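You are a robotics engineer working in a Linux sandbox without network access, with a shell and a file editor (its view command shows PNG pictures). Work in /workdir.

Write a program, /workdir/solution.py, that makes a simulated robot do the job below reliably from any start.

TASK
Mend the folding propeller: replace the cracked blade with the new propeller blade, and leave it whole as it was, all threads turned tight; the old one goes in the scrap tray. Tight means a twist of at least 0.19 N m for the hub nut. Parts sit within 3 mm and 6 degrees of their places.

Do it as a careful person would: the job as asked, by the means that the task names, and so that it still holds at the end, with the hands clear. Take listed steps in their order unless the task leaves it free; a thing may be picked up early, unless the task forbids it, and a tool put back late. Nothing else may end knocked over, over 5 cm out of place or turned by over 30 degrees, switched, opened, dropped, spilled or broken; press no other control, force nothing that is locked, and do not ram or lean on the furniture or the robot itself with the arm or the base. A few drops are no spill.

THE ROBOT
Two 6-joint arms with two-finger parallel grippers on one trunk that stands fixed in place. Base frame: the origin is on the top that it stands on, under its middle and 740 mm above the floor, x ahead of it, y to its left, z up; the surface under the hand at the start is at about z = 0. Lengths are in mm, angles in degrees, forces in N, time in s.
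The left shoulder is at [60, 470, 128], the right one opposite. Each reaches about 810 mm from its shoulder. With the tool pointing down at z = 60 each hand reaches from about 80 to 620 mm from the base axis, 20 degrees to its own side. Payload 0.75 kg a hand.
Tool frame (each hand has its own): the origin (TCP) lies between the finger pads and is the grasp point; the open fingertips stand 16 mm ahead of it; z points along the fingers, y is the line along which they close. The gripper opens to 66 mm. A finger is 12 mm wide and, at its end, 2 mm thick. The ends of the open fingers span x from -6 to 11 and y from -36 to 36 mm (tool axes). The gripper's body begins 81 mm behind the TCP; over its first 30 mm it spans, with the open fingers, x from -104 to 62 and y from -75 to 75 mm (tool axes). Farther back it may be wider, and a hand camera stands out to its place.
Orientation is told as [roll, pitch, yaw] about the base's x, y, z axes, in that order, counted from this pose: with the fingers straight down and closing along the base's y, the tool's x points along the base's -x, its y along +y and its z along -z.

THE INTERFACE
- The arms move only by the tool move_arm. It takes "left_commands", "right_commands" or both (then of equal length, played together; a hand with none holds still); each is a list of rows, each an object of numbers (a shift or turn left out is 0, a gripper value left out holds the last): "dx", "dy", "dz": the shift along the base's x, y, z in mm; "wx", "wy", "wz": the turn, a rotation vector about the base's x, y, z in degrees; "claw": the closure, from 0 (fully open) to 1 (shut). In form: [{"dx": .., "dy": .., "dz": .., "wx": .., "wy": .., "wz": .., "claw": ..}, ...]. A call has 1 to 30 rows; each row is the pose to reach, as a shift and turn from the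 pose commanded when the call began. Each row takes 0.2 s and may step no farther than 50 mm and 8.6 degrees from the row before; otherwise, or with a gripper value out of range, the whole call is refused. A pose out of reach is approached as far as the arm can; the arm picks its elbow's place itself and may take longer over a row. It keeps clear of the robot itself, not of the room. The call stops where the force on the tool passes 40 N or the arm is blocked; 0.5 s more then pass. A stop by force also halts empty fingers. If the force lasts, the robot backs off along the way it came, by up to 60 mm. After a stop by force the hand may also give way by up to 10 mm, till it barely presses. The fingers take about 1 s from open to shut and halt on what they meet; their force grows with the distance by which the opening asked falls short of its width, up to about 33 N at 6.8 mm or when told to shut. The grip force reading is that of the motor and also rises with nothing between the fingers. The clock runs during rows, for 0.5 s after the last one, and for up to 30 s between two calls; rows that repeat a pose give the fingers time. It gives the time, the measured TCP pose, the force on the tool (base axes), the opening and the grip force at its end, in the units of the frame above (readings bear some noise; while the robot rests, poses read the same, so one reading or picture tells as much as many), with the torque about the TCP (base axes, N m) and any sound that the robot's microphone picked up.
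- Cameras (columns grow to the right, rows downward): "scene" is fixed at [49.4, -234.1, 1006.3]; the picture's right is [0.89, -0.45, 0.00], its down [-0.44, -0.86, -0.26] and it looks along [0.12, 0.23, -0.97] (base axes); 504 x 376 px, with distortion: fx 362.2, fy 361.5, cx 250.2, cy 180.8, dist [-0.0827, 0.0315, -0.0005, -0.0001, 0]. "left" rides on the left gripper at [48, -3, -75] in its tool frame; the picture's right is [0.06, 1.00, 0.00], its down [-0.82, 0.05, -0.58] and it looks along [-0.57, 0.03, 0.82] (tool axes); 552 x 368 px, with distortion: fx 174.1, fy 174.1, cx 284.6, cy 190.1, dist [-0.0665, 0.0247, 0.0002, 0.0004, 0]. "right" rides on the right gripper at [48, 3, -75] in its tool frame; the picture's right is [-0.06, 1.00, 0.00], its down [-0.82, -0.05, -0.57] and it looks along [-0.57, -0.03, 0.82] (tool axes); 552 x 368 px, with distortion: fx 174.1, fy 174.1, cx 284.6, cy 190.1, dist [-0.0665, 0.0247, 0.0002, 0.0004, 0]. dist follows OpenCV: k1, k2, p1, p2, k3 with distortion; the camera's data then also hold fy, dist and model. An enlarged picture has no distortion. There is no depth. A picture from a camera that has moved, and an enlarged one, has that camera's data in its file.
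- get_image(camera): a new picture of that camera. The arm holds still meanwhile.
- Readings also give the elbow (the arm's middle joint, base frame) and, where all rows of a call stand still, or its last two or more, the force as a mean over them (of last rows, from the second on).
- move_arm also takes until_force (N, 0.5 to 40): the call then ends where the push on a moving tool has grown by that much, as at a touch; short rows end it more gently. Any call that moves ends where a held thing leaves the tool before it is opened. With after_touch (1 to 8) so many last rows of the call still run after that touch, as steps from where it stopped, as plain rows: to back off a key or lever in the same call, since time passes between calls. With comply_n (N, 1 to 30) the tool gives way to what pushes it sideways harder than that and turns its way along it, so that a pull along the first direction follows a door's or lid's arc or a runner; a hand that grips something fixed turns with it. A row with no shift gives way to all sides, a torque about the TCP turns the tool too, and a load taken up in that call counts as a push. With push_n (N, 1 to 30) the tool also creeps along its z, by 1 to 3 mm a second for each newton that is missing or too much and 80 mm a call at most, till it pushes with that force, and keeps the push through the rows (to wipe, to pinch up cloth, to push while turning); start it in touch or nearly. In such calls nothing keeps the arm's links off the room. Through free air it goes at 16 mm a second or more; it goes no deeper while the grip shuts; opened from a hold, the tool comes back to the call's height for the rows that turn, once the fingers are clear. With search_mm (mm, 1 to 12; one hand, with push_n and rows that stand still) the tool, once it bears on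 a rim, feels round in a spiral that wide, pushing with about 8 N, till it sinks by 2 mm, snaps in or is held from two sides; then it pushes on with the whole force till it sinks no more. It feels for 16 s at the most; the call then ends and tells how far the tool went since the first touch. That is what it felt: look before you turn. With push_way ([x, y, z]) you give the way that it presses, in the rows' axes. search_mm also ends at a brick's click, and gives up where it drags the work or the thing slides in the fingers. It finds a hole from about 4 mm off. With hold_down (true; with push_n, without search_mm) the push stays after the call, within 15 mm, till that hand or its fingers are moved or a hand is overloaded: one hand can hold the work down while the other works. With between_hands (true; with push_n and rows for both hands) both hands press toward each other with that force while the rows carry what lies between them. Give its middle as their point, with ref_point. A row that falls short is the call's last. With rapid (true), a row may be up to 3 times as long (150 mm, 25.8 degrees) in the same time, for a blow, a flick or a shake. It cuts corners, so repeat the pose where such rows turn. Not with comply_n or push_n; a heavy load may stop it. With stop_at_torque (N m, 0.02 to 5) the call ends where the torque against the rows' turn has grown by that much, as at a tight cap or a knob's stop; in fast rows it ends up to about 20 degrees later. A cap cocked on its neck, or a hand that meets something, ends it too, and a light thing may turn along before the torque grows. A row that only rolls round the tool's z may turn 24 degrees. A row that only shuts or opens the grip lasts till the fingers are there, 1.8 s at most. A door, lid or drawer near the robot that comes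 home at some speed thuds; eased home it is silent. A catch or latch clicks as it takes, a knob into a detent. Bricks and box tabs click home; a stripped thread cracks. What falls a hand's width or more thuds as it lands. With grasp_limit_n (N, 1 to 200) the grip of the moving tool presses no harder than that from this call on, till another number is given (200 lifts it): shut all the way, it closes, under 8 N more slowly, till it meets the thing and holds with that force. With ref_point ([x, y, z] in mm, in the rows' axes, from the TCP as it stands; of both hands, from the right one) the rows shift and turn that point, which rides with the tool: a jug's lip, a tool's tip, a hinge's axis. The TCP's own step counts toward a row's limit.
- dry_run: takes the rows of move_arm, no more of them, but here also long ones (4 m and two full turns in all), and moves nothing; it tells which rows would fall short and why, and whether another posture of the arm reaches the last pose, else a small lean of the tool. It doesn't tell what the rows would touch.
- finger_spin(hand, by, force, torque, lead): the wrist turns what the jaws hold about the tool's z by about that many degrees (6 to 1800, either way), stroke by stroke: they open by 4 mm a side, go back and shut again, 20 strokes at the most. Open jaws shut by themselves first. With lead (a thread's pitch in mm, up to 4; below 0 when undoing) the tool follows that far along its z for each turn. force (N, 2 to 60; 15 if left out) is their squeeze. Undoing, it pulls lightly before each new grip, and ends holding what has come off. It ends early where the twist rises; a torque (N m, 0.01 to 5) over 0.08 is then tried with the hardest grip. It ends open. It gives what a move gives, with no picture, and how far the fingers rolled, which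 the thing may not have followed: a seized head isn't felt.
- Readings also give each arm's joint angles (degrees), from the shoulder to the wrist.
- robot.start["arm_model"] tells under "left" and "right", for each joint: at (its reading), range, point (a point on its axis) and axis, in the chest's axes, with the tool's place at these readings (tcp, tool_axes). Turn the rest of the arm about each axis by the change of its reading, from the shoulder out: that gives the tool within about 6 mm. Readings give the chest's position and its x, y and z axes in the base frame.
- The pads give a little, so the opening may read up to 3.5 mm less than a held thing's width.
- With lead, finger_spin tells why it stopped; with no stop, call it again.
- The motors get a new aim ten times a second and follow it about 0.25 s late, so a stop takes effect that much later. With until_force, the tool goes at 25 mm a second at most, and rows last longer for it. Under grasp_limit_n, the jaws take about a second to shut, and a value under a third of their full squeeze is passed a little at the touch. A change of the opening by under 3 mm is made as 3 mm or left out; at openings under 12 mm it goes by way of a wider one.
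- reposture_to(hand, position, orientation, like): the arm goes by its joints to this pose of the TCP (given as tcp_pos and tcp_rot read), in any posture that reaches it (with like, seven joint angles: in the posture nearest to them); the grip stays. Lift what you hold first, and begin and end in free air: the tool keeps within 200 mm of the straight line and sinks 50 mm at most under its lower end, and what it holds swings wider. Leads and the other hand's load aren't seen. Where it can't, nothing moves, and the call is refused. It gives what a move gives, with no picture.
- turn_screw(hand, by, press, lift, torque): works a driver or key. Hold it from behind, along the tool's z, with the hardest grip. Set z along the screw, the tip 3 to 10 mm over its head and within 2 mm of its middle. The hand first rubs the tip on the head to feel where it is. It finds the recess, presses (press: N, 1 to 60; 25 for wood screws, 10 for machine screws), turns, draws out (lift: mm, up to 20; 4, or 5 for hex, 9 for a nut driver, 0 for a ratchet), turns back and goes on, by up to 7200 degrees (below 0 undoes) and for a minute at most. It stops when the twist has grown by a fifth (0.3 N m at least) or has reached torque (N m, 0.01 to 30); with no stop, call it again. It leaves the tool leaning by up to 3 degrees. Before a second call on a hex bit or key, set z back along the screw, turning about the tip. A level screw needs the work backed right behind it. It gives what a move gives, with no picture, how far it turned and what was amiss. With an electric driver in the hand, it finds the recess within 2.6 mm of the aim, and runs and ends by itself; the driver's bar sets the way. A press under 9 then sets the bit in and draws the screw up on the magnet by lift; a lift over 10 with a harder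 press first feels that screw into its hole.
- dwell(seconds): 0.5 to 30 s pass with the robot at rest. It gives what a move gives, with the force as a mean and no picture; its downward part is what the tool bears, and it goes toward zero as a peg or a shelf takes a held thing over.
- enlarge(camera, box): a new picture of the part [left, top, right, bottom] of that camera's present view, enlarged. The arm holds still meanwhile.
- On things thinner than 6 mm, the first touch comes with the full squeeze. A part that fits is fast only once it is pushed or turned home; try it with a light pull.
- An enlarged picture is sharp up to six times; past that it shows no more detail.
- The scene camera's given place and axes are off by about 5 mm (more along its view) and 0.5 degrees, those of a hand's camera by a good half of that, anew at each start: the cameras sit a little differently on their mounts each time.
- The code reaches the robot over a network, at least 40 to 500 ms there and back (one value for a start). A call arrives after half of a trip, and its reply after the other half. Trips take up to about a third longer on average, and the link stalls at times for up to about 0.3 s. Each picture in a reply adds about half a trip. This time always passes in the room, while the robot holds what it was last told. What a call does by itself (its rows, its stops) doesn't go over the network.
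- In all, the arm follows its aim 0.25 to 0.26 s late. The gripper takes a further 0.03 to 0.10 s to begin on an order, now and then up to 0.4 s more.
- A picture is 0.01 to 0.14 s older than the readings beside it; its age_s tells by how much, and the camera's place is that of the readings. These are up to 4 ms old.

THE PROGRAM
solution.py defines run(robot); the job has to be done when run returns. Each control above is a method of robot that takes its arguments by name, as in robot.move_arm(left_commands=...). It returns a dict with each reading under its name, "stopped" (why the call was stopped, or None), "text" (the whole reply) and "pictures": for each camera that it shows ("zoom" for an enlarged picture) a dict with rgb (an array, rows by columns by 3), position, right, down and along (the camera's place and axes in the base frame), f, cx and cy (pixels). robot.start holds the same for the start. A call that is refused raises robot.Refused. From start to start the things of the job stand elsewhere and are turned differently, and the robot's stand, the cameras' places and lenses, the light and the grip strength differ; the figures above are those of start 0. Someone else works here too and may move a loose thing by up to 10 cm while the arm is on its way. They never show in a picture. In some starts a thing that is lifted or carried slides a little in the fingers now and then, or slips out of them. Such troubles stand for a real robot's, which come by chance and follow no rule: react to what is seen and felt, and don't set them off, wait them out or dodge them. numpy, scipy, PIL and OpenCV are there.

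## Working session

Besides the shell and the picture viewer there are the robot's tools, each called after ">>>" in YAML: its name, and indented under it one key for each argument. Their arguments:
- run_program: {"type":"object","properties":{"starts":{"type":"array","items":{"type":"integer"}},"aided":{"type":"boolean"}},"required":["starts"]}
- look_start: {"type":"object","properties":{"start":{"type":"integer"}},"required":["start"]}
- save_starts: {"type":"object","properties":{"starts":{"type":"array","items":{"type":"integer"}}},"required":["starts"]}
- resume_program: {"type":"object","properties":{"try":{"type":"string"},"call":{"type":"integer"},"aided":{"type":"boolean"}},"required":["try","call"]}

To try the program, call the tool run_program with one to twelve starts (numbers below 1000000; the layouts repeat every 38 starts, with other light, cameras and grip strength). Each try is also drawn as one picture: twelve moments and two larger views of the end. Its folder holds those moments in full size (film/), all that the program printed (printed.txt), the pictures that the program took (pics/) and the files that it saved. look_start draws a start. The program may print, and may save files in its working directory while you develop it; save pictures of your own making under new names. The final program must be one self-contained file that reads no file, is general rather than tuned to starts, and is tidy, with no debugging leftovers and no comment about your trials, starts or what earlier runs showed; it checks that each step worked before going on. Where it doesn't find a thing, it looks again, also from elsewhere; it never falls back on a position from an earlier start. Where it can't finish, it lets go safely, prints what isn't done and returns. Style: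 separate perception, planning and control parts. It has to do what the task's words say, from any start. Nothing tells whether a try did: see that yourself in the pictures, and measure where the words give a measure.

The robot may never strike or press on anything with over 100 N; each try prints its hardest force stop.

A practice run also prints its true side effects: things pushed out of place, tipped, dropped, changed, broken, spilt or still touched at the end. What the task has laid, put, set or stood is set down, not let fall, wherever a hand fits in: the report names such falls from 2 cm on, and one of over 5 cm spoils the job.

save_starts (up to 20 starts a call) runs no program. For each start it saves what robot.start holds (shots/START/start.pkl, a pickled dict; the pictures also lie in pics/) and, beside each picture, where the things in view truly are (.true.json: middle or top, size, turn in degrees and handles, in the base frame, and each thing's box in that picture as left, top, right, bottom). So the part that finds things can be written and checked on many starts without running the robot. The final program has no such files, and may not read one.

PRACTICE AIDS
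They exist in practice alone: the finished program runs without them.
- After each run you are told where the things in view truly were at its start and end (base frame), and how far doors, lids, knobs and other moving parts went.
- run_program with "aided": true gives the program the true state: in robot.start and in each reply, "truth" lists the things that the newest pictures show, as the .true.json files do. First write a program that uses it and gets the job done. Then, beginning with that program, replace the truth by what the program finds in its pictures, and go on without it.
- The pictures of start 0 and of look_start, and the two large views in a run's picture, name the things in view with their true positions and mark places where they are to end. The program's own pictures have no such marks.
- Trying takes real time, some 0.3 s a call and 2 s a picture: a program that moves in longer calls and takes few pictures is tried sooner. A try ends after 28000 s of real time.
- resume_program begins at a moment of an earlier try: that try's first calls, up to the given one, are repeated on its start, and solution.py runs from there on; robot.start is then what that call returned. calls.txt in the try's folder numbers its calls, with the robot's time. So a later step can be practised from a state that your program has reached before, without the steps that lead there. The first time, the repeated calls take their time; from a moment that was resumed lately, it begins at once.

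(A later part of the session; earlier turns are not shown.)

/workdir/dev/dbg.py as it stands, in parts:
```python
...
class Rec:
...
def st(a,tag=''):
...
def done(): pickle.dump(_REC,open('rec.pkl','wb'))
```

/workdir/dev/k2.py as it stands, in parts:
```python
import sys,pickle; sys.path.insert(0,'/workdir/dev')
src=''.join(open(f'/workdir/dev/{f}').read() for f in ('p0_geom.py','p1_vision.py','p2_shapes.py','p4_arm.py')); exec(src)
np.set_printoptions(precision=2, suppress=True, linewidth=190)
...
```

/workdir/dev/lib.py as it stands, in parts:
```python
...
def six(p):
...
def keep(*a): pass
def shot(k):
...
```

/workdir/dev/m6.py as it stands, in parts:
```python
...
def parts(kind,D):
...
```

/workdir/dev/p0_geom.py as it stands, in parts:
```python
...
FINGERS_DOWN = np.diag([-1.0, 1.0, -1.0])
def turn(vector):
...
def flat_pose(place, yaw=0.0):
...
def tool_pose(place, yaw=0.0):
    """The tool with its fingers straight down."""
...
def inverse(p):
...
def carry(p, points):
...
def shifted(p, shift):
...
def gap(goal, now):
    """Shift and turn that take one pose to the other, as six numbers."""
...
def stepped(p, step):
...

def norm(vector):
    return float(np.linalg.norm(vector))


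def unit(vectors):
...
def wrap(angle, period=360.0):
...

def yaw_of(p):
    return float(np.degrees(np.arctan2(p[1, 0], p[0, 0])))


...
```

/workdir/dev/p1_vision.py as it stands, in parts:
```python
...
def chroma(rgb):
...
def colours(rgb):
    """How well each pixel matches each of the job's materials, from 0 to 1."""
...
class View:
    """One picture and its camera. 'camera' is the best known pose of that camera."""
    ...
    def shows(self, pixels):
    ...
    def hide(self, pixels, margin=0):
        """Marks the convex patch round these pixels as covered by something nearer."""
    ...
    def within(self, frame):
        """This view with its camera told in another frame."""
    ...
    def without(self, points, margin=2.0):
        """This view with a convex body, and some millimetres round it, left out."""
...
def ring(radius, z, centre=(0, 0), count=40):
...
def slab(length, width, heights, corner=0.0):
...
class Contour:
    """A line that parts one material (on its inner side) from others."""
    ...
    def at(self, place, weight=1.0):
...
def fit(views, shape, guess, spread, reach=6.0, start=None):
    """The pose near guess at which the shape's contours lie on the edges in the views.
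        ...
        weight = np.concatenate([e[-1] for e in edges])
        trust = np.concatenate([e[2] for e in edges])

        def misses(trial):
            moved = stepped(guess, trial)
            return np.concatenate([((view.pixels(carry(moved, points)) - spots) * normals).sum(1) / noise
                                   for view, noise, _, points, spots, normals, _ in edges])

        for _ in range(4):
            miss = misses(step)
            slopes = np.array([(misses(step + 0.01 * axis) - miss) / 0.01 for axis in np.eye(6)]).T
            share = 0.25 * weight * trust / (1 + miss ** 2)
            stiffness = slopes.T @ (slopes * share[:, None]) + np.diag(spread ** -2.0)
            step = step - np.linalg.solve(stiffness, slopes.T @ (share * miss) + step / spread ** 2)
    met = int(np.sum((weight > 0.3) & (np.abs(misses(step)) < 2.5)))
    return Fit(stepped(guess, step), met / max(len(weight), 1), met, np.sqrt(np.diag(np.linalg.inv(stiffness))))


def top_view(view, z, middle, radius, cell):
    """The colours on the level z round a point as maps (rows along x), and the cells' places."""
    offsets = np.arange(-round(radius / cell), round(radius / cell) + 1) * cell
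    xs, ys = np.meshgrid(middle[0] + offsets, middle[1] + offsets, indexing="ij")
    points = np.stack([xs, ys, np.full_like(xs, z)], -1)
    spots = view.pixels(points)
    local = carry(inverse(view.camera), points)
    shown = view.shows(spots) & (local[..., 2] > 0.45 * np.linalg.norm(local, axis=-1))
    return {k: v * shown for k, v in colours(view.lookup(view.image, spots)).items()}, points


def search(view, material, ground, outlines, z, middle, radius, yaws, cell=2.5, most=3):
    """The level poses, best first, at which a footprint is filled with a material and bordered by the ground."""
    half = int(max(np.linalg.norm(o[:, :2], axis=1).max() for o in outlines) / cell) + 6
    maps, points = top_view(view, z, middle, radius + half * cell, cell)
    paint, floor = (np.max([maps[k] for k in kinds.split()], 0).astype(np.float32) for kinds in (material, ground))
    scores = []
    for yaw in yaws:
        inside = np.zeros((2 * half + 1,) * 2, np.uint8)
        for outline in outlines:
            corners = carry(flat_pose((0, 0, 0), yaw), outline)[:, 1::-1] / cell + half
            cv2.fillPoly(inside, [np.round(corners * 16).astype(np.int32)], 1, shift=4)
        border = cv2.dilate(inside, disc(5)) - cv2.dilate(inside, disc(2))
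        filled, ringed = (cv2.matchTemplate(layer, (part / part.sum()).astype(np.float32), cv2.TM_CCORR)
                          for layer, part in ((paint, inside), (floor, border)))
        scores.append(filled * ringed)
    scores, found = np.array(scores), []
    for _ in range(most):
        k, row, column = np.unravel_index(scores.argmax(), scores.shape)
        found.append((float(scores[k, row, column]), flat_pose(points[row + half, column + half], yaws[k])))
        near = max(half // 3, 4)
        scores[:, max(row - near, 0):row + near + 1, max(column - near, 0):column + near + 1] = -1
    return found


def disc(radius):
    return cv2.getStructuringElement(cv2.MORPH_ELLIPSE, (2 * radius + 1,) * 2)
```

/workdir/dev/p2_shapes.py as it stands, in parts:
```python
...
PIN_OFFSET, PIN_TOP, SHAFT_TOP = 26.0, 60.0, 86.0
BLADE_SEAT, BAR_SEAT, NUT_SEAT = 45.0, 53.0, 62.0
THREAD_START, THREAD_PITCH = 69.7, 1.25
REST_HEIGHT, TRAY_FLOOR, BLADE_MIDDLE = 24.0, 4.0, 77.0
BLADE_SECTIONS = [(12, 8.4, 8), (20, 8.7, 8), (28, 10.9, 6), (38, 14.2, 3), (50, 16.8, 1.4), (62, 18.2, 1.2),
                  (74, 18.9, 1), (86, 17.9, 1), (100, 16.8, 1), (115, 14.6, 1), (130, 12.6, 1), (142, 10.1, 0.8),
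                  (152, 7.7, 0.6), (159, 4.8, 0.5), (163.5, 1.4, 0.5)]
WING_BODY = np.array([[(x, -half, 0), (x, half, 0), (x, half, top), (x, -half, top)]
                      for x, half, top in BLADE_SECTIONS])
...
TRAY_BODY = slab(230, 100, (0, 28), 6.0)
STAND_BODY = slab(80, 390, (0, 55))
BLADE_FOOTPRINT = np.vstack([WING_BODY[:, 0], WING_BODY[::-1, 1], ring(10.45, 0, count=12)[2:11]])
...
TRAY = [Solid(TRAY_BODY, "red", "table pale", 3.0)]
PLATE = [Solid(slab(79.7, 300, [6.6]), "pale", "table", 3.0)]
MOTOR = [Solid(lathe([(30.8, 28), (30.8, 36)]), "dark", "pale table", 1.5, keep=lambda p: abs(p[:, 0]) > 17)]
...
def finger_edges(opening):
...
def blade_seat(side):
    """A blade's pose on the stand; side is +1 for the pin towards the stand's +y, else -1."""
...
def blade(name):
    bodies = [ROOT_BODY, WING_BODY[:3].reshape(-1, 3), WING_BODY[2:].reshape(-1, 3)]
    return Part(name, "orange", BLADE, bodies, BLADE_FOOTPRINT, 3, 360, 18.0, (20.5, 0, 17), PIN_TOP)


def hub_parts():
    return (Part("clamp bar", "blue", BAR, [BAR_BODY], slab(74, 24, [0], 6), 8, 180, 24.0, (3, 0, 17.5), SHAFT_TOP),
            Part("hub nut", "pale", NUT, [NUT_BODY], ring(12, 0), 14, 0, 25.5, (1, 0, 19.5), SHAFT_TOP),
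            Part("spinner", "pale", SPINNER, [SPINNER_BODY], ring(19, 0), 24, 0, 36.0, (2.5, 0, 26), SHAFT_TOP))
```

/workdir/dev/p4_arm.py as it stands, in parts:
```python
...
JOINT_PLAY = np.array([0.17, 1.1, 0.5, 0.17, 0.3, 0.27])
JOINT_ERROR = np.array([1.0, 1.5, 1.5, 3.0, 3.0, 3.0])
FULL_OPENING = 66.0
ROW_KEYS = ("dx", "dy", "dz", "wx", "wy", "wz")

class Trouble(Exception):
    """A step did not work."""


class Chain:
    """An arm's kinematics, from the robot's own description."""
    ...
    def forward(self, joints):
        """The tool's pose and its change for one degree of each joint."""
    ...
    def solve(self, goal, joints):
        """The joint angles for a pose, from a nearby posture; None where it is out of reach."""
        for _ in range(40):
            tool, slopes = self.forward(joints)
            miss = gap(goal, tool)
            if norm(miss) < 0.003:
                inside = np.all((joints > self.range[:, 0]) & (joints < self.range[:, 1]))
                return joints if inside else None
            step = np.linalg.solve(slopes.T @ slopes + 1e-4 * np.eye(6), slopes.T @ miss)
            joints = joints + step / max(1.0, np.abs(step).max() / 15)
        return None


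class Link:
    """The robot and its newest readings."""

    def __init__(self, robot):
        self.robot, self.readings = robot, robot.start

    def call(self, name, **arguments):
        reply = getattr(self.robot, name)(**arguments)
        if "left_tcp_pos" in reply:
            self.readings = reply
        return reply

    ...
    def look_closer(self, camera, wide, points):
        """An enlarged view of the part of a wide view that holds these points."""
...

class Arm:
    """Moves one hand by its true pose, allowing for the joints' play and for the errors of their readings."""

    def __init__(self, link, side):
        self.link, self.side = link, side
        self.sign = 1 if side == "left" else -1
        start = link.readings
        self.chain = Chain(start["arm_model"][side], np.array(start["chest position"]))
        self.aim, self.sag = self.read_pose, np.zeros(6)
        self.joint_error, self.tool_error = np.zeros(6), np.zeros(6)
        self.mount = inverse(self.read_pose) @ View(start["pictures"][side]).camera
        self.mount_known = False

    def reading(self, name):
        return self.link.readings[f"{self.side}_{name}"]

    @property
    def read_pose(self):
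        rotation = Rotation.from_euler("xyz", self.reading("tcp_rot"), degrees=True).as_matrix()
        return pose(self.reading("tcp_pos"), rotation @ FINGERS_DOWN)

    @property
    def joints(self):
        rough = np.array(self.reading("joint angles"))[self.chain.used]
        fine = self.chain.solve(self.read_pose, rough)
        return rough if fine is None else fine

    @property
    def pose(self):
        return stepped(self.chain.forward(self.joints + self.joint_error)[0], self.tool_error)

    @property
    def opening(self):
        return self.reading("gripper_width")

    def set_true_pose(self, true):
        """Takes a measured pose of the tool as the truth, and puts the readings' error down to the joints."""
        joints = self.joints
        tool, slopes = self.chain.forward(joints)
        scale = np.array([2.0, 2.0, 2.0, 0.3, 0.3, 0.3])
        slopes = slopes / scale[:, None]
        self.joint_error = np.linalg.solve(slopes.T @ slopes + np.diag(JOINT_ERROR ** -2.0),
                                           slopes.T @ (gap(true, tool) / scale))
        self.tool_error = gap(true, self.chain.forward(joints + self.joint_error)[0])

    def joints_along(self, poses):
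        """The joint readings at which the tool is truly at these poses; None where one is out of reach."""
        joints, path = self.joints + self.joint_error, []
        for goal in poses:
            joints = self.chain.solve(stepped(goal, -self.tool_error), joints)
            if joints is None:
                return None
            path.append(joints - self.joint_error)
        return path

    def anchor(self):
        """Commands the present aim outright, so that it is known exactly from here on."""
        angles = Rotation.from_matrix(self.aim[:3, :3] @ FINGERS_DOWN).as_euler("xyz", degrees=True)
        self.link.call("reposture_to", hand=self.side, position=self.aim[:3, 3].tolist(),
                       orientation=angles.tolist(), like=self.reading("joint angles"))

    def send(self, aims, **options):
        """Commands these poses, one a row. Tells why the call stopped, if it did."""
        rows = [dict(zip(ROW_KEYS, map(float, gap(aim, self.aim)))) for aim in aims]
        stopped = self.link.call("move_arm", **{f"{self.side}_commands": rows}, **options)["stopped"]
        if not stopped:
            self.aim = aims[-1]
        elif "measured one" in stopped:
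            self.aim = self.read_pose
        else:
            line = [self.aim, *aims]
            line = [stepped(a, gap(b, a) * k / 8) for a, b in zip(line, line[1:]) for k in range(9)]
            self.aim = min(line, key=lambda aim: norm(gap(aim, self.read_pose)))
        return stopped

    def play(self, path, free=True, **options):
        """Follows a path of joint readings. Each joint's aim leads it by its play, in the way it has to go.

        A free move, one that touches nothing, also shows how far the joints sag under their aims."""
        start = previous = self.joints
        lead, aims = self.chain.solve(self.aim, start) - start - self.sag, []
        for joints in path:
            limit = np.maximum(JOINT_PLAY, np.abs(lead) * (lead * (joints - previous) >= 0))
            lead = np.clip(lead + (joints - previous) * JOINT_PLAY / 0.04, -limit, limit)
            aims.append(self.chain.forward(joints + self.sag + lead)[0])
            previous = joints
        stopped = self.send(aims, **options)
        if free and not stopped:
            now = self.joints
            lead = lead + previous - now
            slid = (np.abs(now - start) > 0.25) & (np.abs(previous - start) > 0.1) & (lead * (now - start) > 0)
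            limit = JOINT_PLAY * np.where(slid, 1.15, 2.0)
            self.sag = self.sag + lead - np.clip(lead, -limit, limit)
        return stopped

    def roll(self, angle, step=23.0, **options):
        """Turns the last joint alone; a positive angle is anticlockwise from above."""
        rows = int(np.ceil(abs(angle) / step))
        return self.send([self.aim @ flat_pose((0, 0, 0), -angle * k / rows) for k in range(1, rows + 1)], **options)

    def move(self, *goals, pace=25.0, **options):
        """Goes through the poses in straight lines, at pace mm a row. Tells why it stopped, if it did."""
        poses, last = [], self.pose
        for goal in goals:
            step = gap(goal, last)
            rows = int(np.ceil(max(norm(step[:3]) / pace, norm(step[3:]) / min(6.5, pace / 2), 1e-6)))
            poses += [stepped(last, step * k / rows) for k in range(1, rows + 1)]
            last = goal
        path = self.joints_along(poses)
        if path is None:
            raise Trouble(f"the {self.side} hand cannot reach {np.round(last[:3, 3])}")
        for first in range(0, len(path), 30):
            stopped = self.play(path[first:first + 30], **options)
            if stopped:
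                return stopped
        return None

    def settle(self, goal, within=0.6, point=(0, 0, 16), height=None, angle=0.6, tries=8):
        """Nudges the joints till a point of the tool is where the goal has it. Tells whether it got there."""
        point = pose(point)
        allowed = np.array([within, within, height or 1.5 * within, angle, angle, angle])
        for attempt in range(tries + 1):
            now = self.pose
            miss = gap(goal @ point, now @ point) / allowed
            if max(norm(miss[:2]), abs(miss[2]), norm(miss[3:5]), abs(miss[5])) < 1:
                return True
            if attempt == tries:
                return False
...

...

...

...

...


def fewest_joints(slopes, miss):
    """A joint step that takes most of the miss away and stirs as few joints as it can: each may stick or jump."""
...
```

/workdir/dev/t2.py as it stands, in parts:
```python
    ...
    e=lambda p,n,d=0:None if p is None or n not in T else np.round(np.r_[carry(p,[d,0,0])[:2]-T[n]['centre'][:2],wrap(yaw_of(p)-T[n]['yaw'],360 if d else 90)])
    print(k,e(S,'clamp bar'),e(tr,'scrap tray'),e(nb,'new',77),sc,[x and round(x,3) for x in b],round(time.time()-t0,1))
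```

View /tmp/a.png

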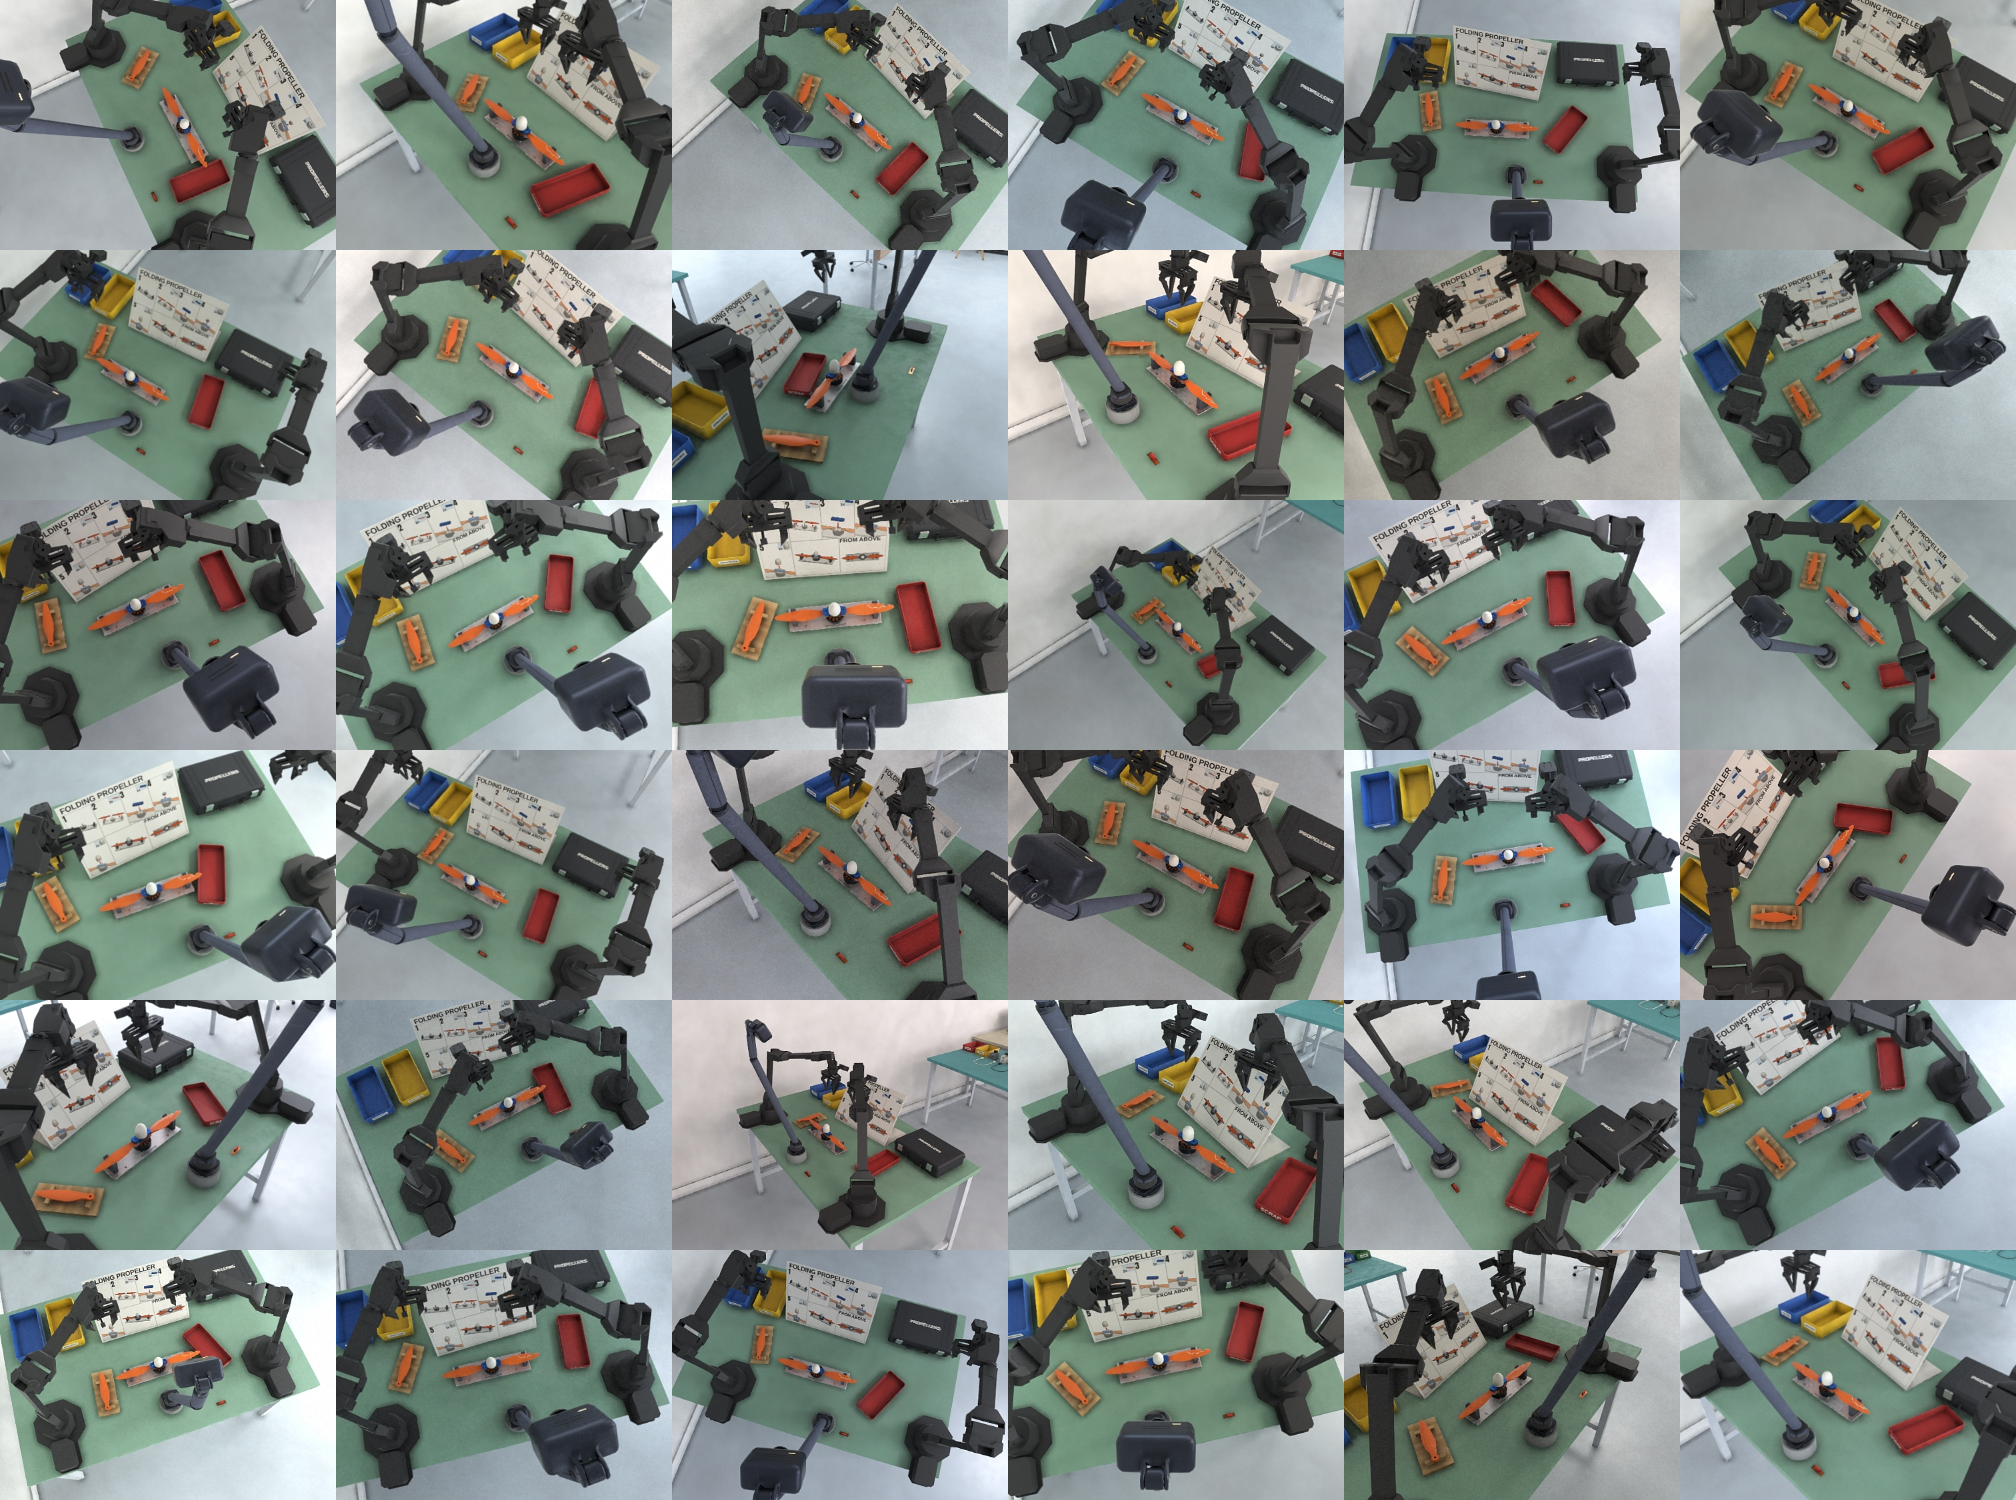

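```bash
cd /workdir/dev; cp p1_vision.py p2_shapes.py p3_find.py p4_arm.py /tmp/
python3 - <<'E'
import re
s=open('p1_vision.py').read()
a=s.index('def top_view'); b=s.index('def disc')
s=s[:a]+'''def top_view(view, z, middle, radius, cell):
    """The colours on the level z round a point as maps (rows along x), and the cells' places."""
    offsets = np.arange(-round(radius / cell), round(radius / cell) + 1) * cell
    xs, ys = np.meshgrid(middle[0] + offsets, middle[1] + offsets, indexing="ij")
    points = np.stack([xs, ys, np.full_like(xs, z)], -1)
    spots = view.pixels(points)
    local = carry(inverse(view.camera), points)
    shown = view.shows(spots) & (local[..., 2] > 0.45 * np.linalg.norm(local, axis=-1))
    maps = {k: v * shown for k, v in colours(view.lookup(view.image, spots)).items()}
    return {**maps, "shown": shown}, points


def search(view, material, ground, outlines, z, middle, radius, yaws, cell=2.5, most=3):
    """The level poses, best first, at which a footprint is filled with a material and bordered by the ground.

    A part of the footprint may be out of view or behind something dark, such as an arm."""
    half = int(max(np.linalg.norm(o[:, :2], axis=1).max() for o in outlines) / cell) + 6
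    maps, points = top_view(view, z, middle, radius + half * cell, cell)
    paint, floor = (np.max([maps[k] for k in kinds.split()], 0) for kinds in (material, ground))
    clear = np.max([maps["shown"] - maps["dark"], paint, floor], 0)

    def share(layer, patch):
        patch = (patch / patch.sum()).astype(np.float32)
        met, seen = (cv2.matchTemplate(m.astype(np.float32), patch, cv2.TM_CCORR) for m in (layer, clear))
        return met / (0.3 + 0.7 * np.maximum(seen, 0.4))

    scores = []
    for yaw in yaws:
        inside = np.zeros((2 * half + 1,) * 2, np.uint8)
        for outline in outlines:
            corners = carry(flat_pose((0, 0, 0), yaw), outline)[:, 1::-1] / cell + half
            cv2.fillPoly(inside, [np.round(corners * 16).astype(np.int32)], 1, shift=4)
        scores.append(share(paint, inside) * share(floor, cv2.dilate(inside, disc(5)) - cv2.dilate(inside, disc(2))))
    scores, found = np.array(scores), []
    for _ in range(most):
        k, row, column = np.unravel_index(scores.argmax(), scores.shape)
        found.append((float(scores[k, row, column]), flat_pose(points[row + half, column + half], yaws[k])))
        near = max(half // 3, 4)
        scores[:, max(row - near, 0):row + near + 1, max(column - near, 0):column + near + 1] = -1
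    return found


'''+s[b:]
open('p1_vision.py','w').write(s)

s=open('p2_shapes.py').read()
s=s.replace('(20.5, 0, 17), PIN_TOP','(20.5, 0, 17.5), PIN_TOP').replace('(3, 0, 17.5), SHAFT_TOP','(3, 0, 18), SHAFT_TOP')
open('p2_shapes.py','w').write(s)

s=open('p4_arm.py').read()
s=s.replace('''class Trouble(Exception):
    """A step did not work."""
''','''class Trouble(Exception):
    """A step did not work."""
''')
s=s.replace('''JOINT_ERROR =''','''JOINT_SAG = np.array([0.0, -1.1, -0.4, 0.0, 0.0, 0.0])
JOINT_ERROR =''')
s=s.replace('''        return None


class Link:''','''        return None

    def reach(self, goal):
        """The joint angles for a pose, wherever the arm is now; None where it is out of reach."""
        joints = self.at
        for _ in range(4):
            tool = self.forward(joints)[0]
            swing = wrap(bearing(goal[:3, 3] - self.shoulder) - bearing(tool[:3, 3] - self.shoulder))
            twist = wrap(yaw_of(goal) - yaw_of(tool) - swing)
            joints = wrap(joints + np.r_[swing * self.axes[0, 2], np.zeros(4), twist * self.axes[5, 2]])
        return self.solve(goal, joints)


class Link:''')
s=s.replace('''        for _ in range(4):
            tool = self.forward(joints)[0]
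            swing = wrap(bearing(goal[:3, 3] - self.shoulder) - bearing(tool[:3, 3] - self.shoulder))
            twist = wrap(yaw_of(goal) - yaw_of(tool) - swing)
            joints = wrap(joints + np.r_[swing * self.axes[0, 2], np.zeros(4), twist * self.axes[5, 2]])
        return self.solve(goal, joints)''','''        swing = wrap(bearing(goal[:3, 3] - self.shoulder) - bearing(self.tool[:3, 3] - self.shoulder))
        twist = wrap(yaw_of(goal) - yaw_of(self.tool) - swing)
        return self.solve(goal, wrap(self.at + np.r_[swing * self.axes[0, 2], np.zeros(4), twist * self.axes[5, 2]]))''').replace('''is out of reach."""
        joints = self.at
''','''is out of reach."""
''')
a=s.index('class Arm:'); b=s.index('def fewest_joints')
s=s[:a]+'''class Arm:
    """Moves one hand by its true pose, allowing for the joints' play and for the errors of their readings."""

    def __init__(self, link, side):
        self.link, self.side = link, side
        self.sign = 1 if side == "left" else -1
        self.chain = Chain(link.readings["arm_model"][side], np.array(link.readings["chest position"]))
        self.sag, self.joint_error, self.tool_error = JOINT_SAG, np.zeros(6), np.zeros(6)
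        self.aim = self.read_mount = self.mount = None
        self.glimpse = None, None

    def reading(self, name):
        return self.link.readings[f"{self.side}_{name}"]

    @property
    def read_pose(self):
        if self.glimpse[0] is self.link.readings:
            return self.glimpse[1]
        rotation = Rotation.from_euler("xyz", self.reading("tcp_rot"), degrees=True).as_matrix()
        return pose(self.reading("tcp_pos"), rotation @ FINGERS_DOWN)

    @property
    def joints(self):
        rough = np.array(self.reading("joint angles"))[self.chain.used]
        fine = self.chain.solve(self.read_pose, rough)
        return rough if fine is None else fine

    @property
    def pose(self):
        return stepped(self.chain.forward(self.joints + self.joint_error)[0], self.tool_error)

    @property
    def opening(self):
        return self.reading("gripper_width")

    def set_true_pose(self, true):
        """Takes a measured pose of the tool as the truth, and puts the readings' error down to the joints."""
        joints = self.joints
        tool, slopes = self.chain.forward(joints)
        scale = np.array([2.0, 2.0, 2.0, 0.3, 0.3, 0.3])
        slopes = slopes / scale[:, None]
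        self.joint_error = np.linalg.solve(slopes.T @ slopes + np.diag(JOINT_ERROR ** -2.0),
                                           slopes.T @ (gap(true, tool) / scale))
        self.tool_error = gap(true, self.chain.forward(joints + self.joint_error)[0])

    def joints_along(self, poses):
        """The joint readings at which the tool is truly at these poses."""
        joints, path = self.joints + self.joint_error, []
        for goal in poses:
            joints = self.chain.solve(stepped(goal, -self.tool_error), joints)
            if joints is None:
                raise Trouble(f"the {self.side} hand cannot reach {np.round(goal[:3, 3])}")
            path.append(joints - self.joint_error)
        return path

    def anchor(self):
        """Commands outright the aim that keeps the hand where it is, so that the aim is known from here on."""
        self.aim = self.chain.forward(self.joints + self.sag)[0]
        angles = Rotation.from_matrix(self.aim[:3, :3] @ FINGERS_DOWN).as_euler("xyz", degrees=True)
        self.link.call("reposture_to", hand=self.side, position=self.aim[:3, 3].tolist(),
                       orientation=angles.tolist(), like=self.reading("joint angles"))

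    def row(self, aim, opening=None):
        row = dict(zip(ROW_KEYS, map(float, gap(aim, self.aim))))
        return row if opening is None else {**row, "claw": float(1 - min(opening / FULL_OPENING, 1))}

    def send(self, aims, openings=None, **options):
        """Commands these poses, and these openings of the jaws, one a row."""
        rows = [self.row(*step) for step in zip(aims, openings or [None] * len(aims))]
        stopped = self.link.call("move_arm", **{f"{self.side}_commands": rows}, **options)["stopped"]
        if stopped:
            self.anchor()
            raise Trouble(f"the {self.side} arm was stopped: {stopped}")
        self.aim = aims[-1]

    def play(self, path, free=True):
        """Follows a path of joint readings. Each joint's aim leads it by its play, in the way it has to go.

        A free move, one that touches nothing, also shows how far the joints sag under their aims."""
        start = previous = self.joints
        aimed = self.chain.solve(self.aim, start)
        lead, aims = np.zeros(6) if aimed is None else aimed - start - self.sag, []
        for joints in path:
            limit = np.maximum(JOINT_PLAY, np.abs(lead) * (lead * (joints - previous) >= 0))
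            lead = np.clip(lead + (joints - previous) * JOINT_PLAY / 0.04, -limit, limit)
            aims.append(self.chain.forward(joints + self.sag + lead)[0])
            previous = joints
        self.send(aims)
        if free:
            now = self.joints
            lead = lead + previous - now
            slid = (np.abs(now - start) > 0.25) & (np.abs(previous - start) > 0.1) & (lead * (now - start) > 0)
            limit = JOINT_PLAY * np.where(slid, 1.15, 2.0)
            self.sag = self.sag + lead - np.clip(lead, -limit, limit)

    def move(self, *goals, pace=25.0, free=True):
        """Goes through the poses in straight lines, at pace mm a row, and eases into the last one."""
        poses = line_through([self.pose, *goals], pace, min(6.0, pace / 2))
        poses.insert(-1, stepped(poses[-1], gap(poses[-2], poses[-1]) / 4))
        path = self.joints_along(poses[1:])
        for piece in np.array_split(path, int(np.ceil(len(path) / 30))):
            self.play(piece, free)

    def settle(self, goal, within=0.6, point=(0, 0, 16), angle=0.6, tries=6):
        """Nudges the joints till a point of the tool is where the goal has it. Tells whether it got there."""
        point = pose(point)
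        allowed = np.array([within, within, 1.5 * within, angle, angle, angle])
        for attempt in range(tries + 1):
            now = self.pose
            miss = gap(goal @ point, now @ point) / allowed
            if max(norm(miss[:2]), abs(miss[2]), norm(miss[3:5]), abs(miss[5])) < 1:
                return True
            if attempt == tries:
                return False
            joints = self.joints
            slopes = self.chain.forward(joints + self.joint_error)[1]
            slopes[:3] += np.radians(np.cross(slopes[3:].T, now[:3, :3] @ point[:3, 3]).T)
            self.play([joints + fewest_joints(slopes / allowed[:, None], miss)])

    def slack_aim(self, goal=None):
        """The aim that lies in the middle of the joints' play, with the tool at the goal or where it is."""
        joints = self.joints if goal is None else self.joints_along([goal])[0]
        return self.chain.forward(joints + self.sag)[0]

    def open_to(self, opening):
        self.send([self.aim], [opening])

    def shut(self, force=200):
        self.send([self.aim] * 2, [0.0] * 2, grasp_limit_n=force)

    def look(self):
        """A wide view from the hand. The camera's place in it is also the newest reading of the hand's pose."""
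        view = self.link.look(self.side)
        if self.mount is None:
            self.mount = self.read_mount = inverse(self.read_pose) @ view.camera
        self.glimpse = self.link.readings, view.camera @ inverse(self.read_mount)
        view.camera = self.pose @ self.mount
        return view

    def hide_fingers(self, view):
        for edge in finger_edges(max(self.opening, 0.0)):
            spots = view.pixels(carry(view.camera @ inverse(self.mount), edge))
            far = [spots[k] + 900 * unit(spots[k] - spots[j]) for k, j in ((0, 1), (-1, -2))]
            view.hide(np.vstack([spots, far]), margin=1 + view.focal[0] / 300)

    def wake(self):
        """Gets the aim and the camera's seat on the hand known; the seat is measured by the open fingers."""
        self.anchor()
        self.open_to(FULL_OPENING)

    def gauge_camera(self, wide):
        """Measures how the camera sits on the hand, by the fingers in a view."""
        edges = finger_edges(self.opening)
        tool = wide.camera @ inverse(self.mount)
        views = [wide, self.link.look_closer(self.side, wide, carry(tool, np.vstack(edges)))]
        found = fit([view.within(tool) for view in views], [Contour(edge, "dark", "light", 0.7) for edge in edges],
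                    pose(), [3, 3, 3, 0.3, 0.3, 0.3], 8)
        log('mount', gap(found.pose, pose()), found.support, found.count); keep('mount', views[1].within(tool), ([Contour(edge, "dark", "light", 0.7) for edge in edges], found.pose))  #DBG
        if found.support > 0.35:
            self.mount = inverse(found.pose) @ self.mount
            wide.camera = tool @ self.mount
        return found.support > 0.35


'''+s[b:]
s=s.replace('''    def wake(self):
        """Gets the aim and the camera's seat on the hand known; the seat is measured by the open fingers."""
        self.anchor()
        self.open_to(FULL_OPENING)

''','')
open('p4_arm.py','w').write(s)

s=open('p0_geom.py').read()
s=s.replace('''def yaw_of(p):
    return float(np.degrees(np.arctan2(p[1, 0], p[0, 0])))
''','''def bearing(vector):
    return float(np.degrees(np.arctan2(vector[1], vector[0])))


def yaw_of(p):
    return bearing(p[:3, 0])
''').replace('''def norm(vector):''','''def at_height(p, z):
    return shifted(p, (z - p[2, 3]) * Z)


def line_through(poses, shift, angle):
    """Poses on straight lines through the given ones, no more than this shift and this angle apart."""
    line = [poses[0]]
    for last, goal in zip(poses, poses[1:]):
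        step = gap(goal, last)
        count = int(np.ceil(max(norm(step[:3]) / shift, norm(step[3:]) / angle, 1e-6)))
        line += [stepped(last, step * k / count) for k in range(1, count + 1)]
    return line


def norm(vector):''')
open('p0_geom.py','w').write(s)
E
cat > p3_find.py <<'E'


# ============================================================================
# Perception: finding things
# ============================================================================

WORK_AREA = (230.0, 0.0), 480.0


def find_stand(view, seats, middle, radius, yaws):
    """The stand's rough pose, by the blades on these seats; None if they are not seen."""
    footprints = [carry(seat, BLADE_FOOTPRINT) for seat in seats]
    score, place = search(view, "orange", "pale table blue dark red", footprints, BLADE_SEAT, middle, radius, yaws,
                          most=1)[0]
    log('find stand', score, six(place))  #DBG
    return shifted(place, -BLADE_SEAT * Z) if score > 0.42 else None


def find_part(view, part, middle, radius, levels):
    """The pose of a part that lies level on one of these heights, near a point; None if it is not seen."""
    yaws = np.arange(0, part.period or 1, 4.0)
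    cell = 2.5 if part.period else 1.5
    guesses = [(score, shifted(place, -part.sight * Z)) for z in levels for score, place in
               search(view, part.material, "table wood", [part.footprint], z + part.sight, middle, radius, yaws, cell)]
    guesses.sort(key=lambda guess: -guess[0])
    log('find', part.name, [round(g[0], 2) for g in guesses])  #DBG
    guesses = [guess for score, guess in guesses[:4] if score > max(0.3, 0.75 * guesses[0][0])]
    if part.period == 360:
        guesses += [guess @ flat_pose((2 * BLADE_MIDDLE, 0, 0), 180) for guess in guesses]
    fits = [fit([view], part.shape, guess, [8, 8, 4, 1, 1, 5], 8) for guess in guesses]
    for f in fits: log('   fit', six(f.pose), f.support, f.count)  #DBG
    fits = [found for found in fits if found.support > 0.4]
    return max(fits, key=lambda found: found.support * found.count).pose if fits else None


def find_tray(view, middle, radius):
    """The scrap tray's pose, with x along it; None if it is not seen."""
    score, place = search(view, "red", "table pale orange", [slab(228, 98, [0])], 20, middle, radius,
                          np.arange(0, 180, 4.0), cell=4.0, most=1)[0]
    log('tray', score, six(place))  #DBG
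    if score < 0.35:
        return None
    found = fit([view], TRAY, shifted(place, -20 * Z), [10, 10, 4, 1, 1, 4], 12)
    log('tray fit', six(found.pose), found.support, found.count); keep('tray', view, (TRAY, found.pose))  #DBG
    return flat_pose(found.pose[:3, 3] * (1, 1, 0), yaw_of(found.pose)) if found.support > 0.3 else None


def blemish(view, place):
    """The share of a blade's outer half that is not plain orange; None if too little of it is in view."""
    spots = np.array([(x, y, 1) for x in np.arange(70, 150, 0.5)
                      for y in np.linspace(-0.7, 0.7, 25) * np.interp(x, *np.array(BLADE_SECTIONS).T[:2])])
    pixels = view.pixels(carry(place, spots))
    rgb = view.lookup(view.image, pixels)
    kinds = colours(rgb)
    seen = view.shows(pixels) & (kinds["dark"] < 0.5)
    if seen.mean() < 0.6:
        return None
    red = chroma(rgb[seen])[0]
    return float(np.mean(red < 0.72 * np.median(red)))


class Room:
    """A map of the table: where it is bare, and where something tall may stand."""

    CELL = 5.0

    def __init__(self, views, stand, columns):
        layers, points = zip(*[top_view(view, 0, *WORK_AREA, self.CELL) for view in views])
        self.corner, self.columns = points[0][0, 0, :2], columns

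        def seen(kinds):
            found = np.max([maps[kind] for maps in layers for kind in kinds.split()], 0) > 0.4
            return cv2.morphologyEx(found.astype(np.uint8), cv2.MORPH_CLOSE, disc(1))

        on_stand = np.all(np.abs(carry(inverse(stand), points[0])[..., :2]) < STAND_BODY.max(0)[:2], -1)
        low = cv2.morphologyEx(seen("table red wood orange") | on_stand, cv2.MORPH_OPEN, disc(3))
        self.bare, self.depth = (cv2.distanceTransform(layer, cv2.DIST_L2, 5) * self.CELL
                                 for layer in (seen("table") & ~on_stand, 1 - low))

    def lookup(self, layer, points):
        cells = np.clip(np.round((points[..., :2] - self.corner) / self.CELL).astype(int), 0, len(layer) - 1)
        return layer[cells[..., 0], cells[..., 1]]

    def space(self, points):
        """How far the table is bare round each point."""
        return self.lookup(self.bare, points)

    def intrusion(self, points):
        """How deep the points reach into the robot's own columns, or over things that may be tall."""
        depth = self.lookup(self.depth, points) - 0.25 * points[..., 2]
        for middle, radius in self.columns:
            depth = np.maximum(depth, 2 * (radius - np.linalg.norm(points[..., :2] - middle[:2], axis=-1)))
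        return float(max(depth.max(), 0.0))


class Bench:
    """What is known of the table and of the things on it."""

    def __init__(self):
        self.stand = self.tray = self.room = None
        self.good, self.cracked, self.new = map(blade, ("good blade", "cracked blade", "new blade"))
        self.bar, self.nut, self.spinner = hub_parts()
        self.parts = self.good, self.cracked, self.new, self.bar, self.nut, self.spinner

    def mount(self, part, seat=None):
        part.seat = part.seat if seat is None else seat
        part.pose, part.mounted = self.stand @ part.seat, True

    def landmarks(self):
        """The stand's shape, with the parts that are on it."""
        return PLATE + MOTOR + [part.shape[0].at(part.seat, 0.25) for part in self.parts
                                if part.mounted and part.period]
E
cat > p5_plan.py <<'E'


# ============================================================================
# Planning: which hand takes a part and how, by which way, and to where
# ============================================================================

CARRY_HEIGHT = 135.0
PAD = np.array([3.5, 0.0, 14.0])
HAND_OUTLINE = np.array([(x, y, -81) for x, y in [(-104, 0), (-98, 35), (-55, 62), (-25, 75), (25, 75), (62, 45), (80, 0)]
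                         for y in (y, -y)], float)


def strain(arm, tool):
    """How near the ends of its joints' ranges an arm is at a pose: 0 at ease, infinite out of reach."""
    joints = arm.chain.reach(tool)
    if joints is None:
        return np.inf
    return max(55 - joints[2], 0) ** 2 / 100 + max(abs(joints[5]) - 120, 0) ** 2 / 200


def facing(part, place, yaw):
    """Of the poses in which a part looks the same, the one nearest to this yaw."""
    twist = yaw - yaw_of(place)
    return place @ flat_pose((0, 0, 0), twist - (wrap(twist, part.period) if part.period else 0))


def grips(part):
    """The tool's poses on a part, each with a price. A blade may be taken from either end, and at a slant."""
    upright = tool_pose(part.grip)
    if part.period != 360:
        return [(0.0, upright)]
    return [(flip / 180 + slant / 5, upright @ pose(PAD, turn(flip * Z) @ turn(-slant * Y)) @ pose(-PAD))
            for flip in (0, 180) for slant in (0, 8, 15)]


def plan_grip(arms, part, *stops):
    """The arm and the grip that take a part most easily to all stops; each stop is a choice of poses."""
    def cost(arm, grip, place):
        return sum(strain(arm, tool) for tool in (place @ grip, at_height(place @ grip, CARRY_HEIGHT))) / 2

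    options = [(price + sum(min(cost(arm, grip, place) for place in stop) for stop in stops), arm, grip)
               for arm in arms for price, grip in grips(part)]
    price, arm, grip = min(options, key=lambda option: option[0])
    log('grip', part.name, arm.side, six(grip), price)  #DBG
    if np.isinf(price):
        raise Trouble(f"no hand can take the {part.name} to its place")
    return arm, grip


def plan_route(arm, room, start, goal, load):
    """The price and the waypoints of the clearest level way between two poses; load is in the tool's frame."""
    first, last = arm.chain.reach(start), arm.chain.reach(goal)
    if first is None or last is None:
        return np.inf, [goal]
    midway = arm.chain.forward((first + last) / 2)[0][:3, :3]
    if norm(gap(goal, start)[3:]) < 120:
        midway = stepped(start, gap(goal, start) / 2)[:3, :3]
    a, b = start[:3, 3], goal[:3, 3]
    outline, options = np.vstack([HAND_OUTLINE, load]), []
    for corner in ((a + b) / 2, np.r_[a[0], b[1:]], np.r_[b[0], a[1], b[2]]):
        for route in ([pose(corner, midway), goal],
                      [pose(a, midway), pose(a, goal[:3, :3]), pose(corner, goal[:3, :3]), goal],
                      [pose(corner, start[:3, :3]), pose(b, start[:3, :3]), pose(b, midway), goal]):
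            line = line_through([start, *route], 20, 8)
            price = len(line) / 10 + room.intrusion(np.vstack([carry(tool, outline) for tool in line]))
            options.append((price + max(strain(arm, tool) for tool in [*line[::4], *route]), route))
    return min(options, key=lambda option: option[0])


def plan_parking(arm, bench, part):
    """A pose on the bare table, near the stand and clear of the other parts, at which a part can wait."""
    grip = tool_pose(part.grip)
    seat = bench.stand @ part.seat
    others = [other.pose[:2, 3] for other in bench.parts
              if other is not part and other.pose is not None and not other.mounted]
    ends = np.array([(x, 0, 0) for x in (-22, 0, 22)]) * (part.period > 0)
    options = []
    for x in (*range(-150, -80, 15), *range(90, 220, 15)):
        for y in range(-240, 241, 20):
            place = bench.stand @ at_height(shifted(part.seat, (x, y, 0)), 0)
            space = bench.room.space(carry(place, ends)).min()
            if space > 35 and all(norm(place[:2, 3] - other) > 78 for other in others):
                swept = [carry(tool, HAND_OUTLINE) for tool in line_through([seat @ grip, place @ grip], 20, 8)]
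                price = np.hypot(x, y) / 20 + max(48 - space, 0) / 2 + bench.room.intrusion(np.vstack(swept))
                options.append((price, place))
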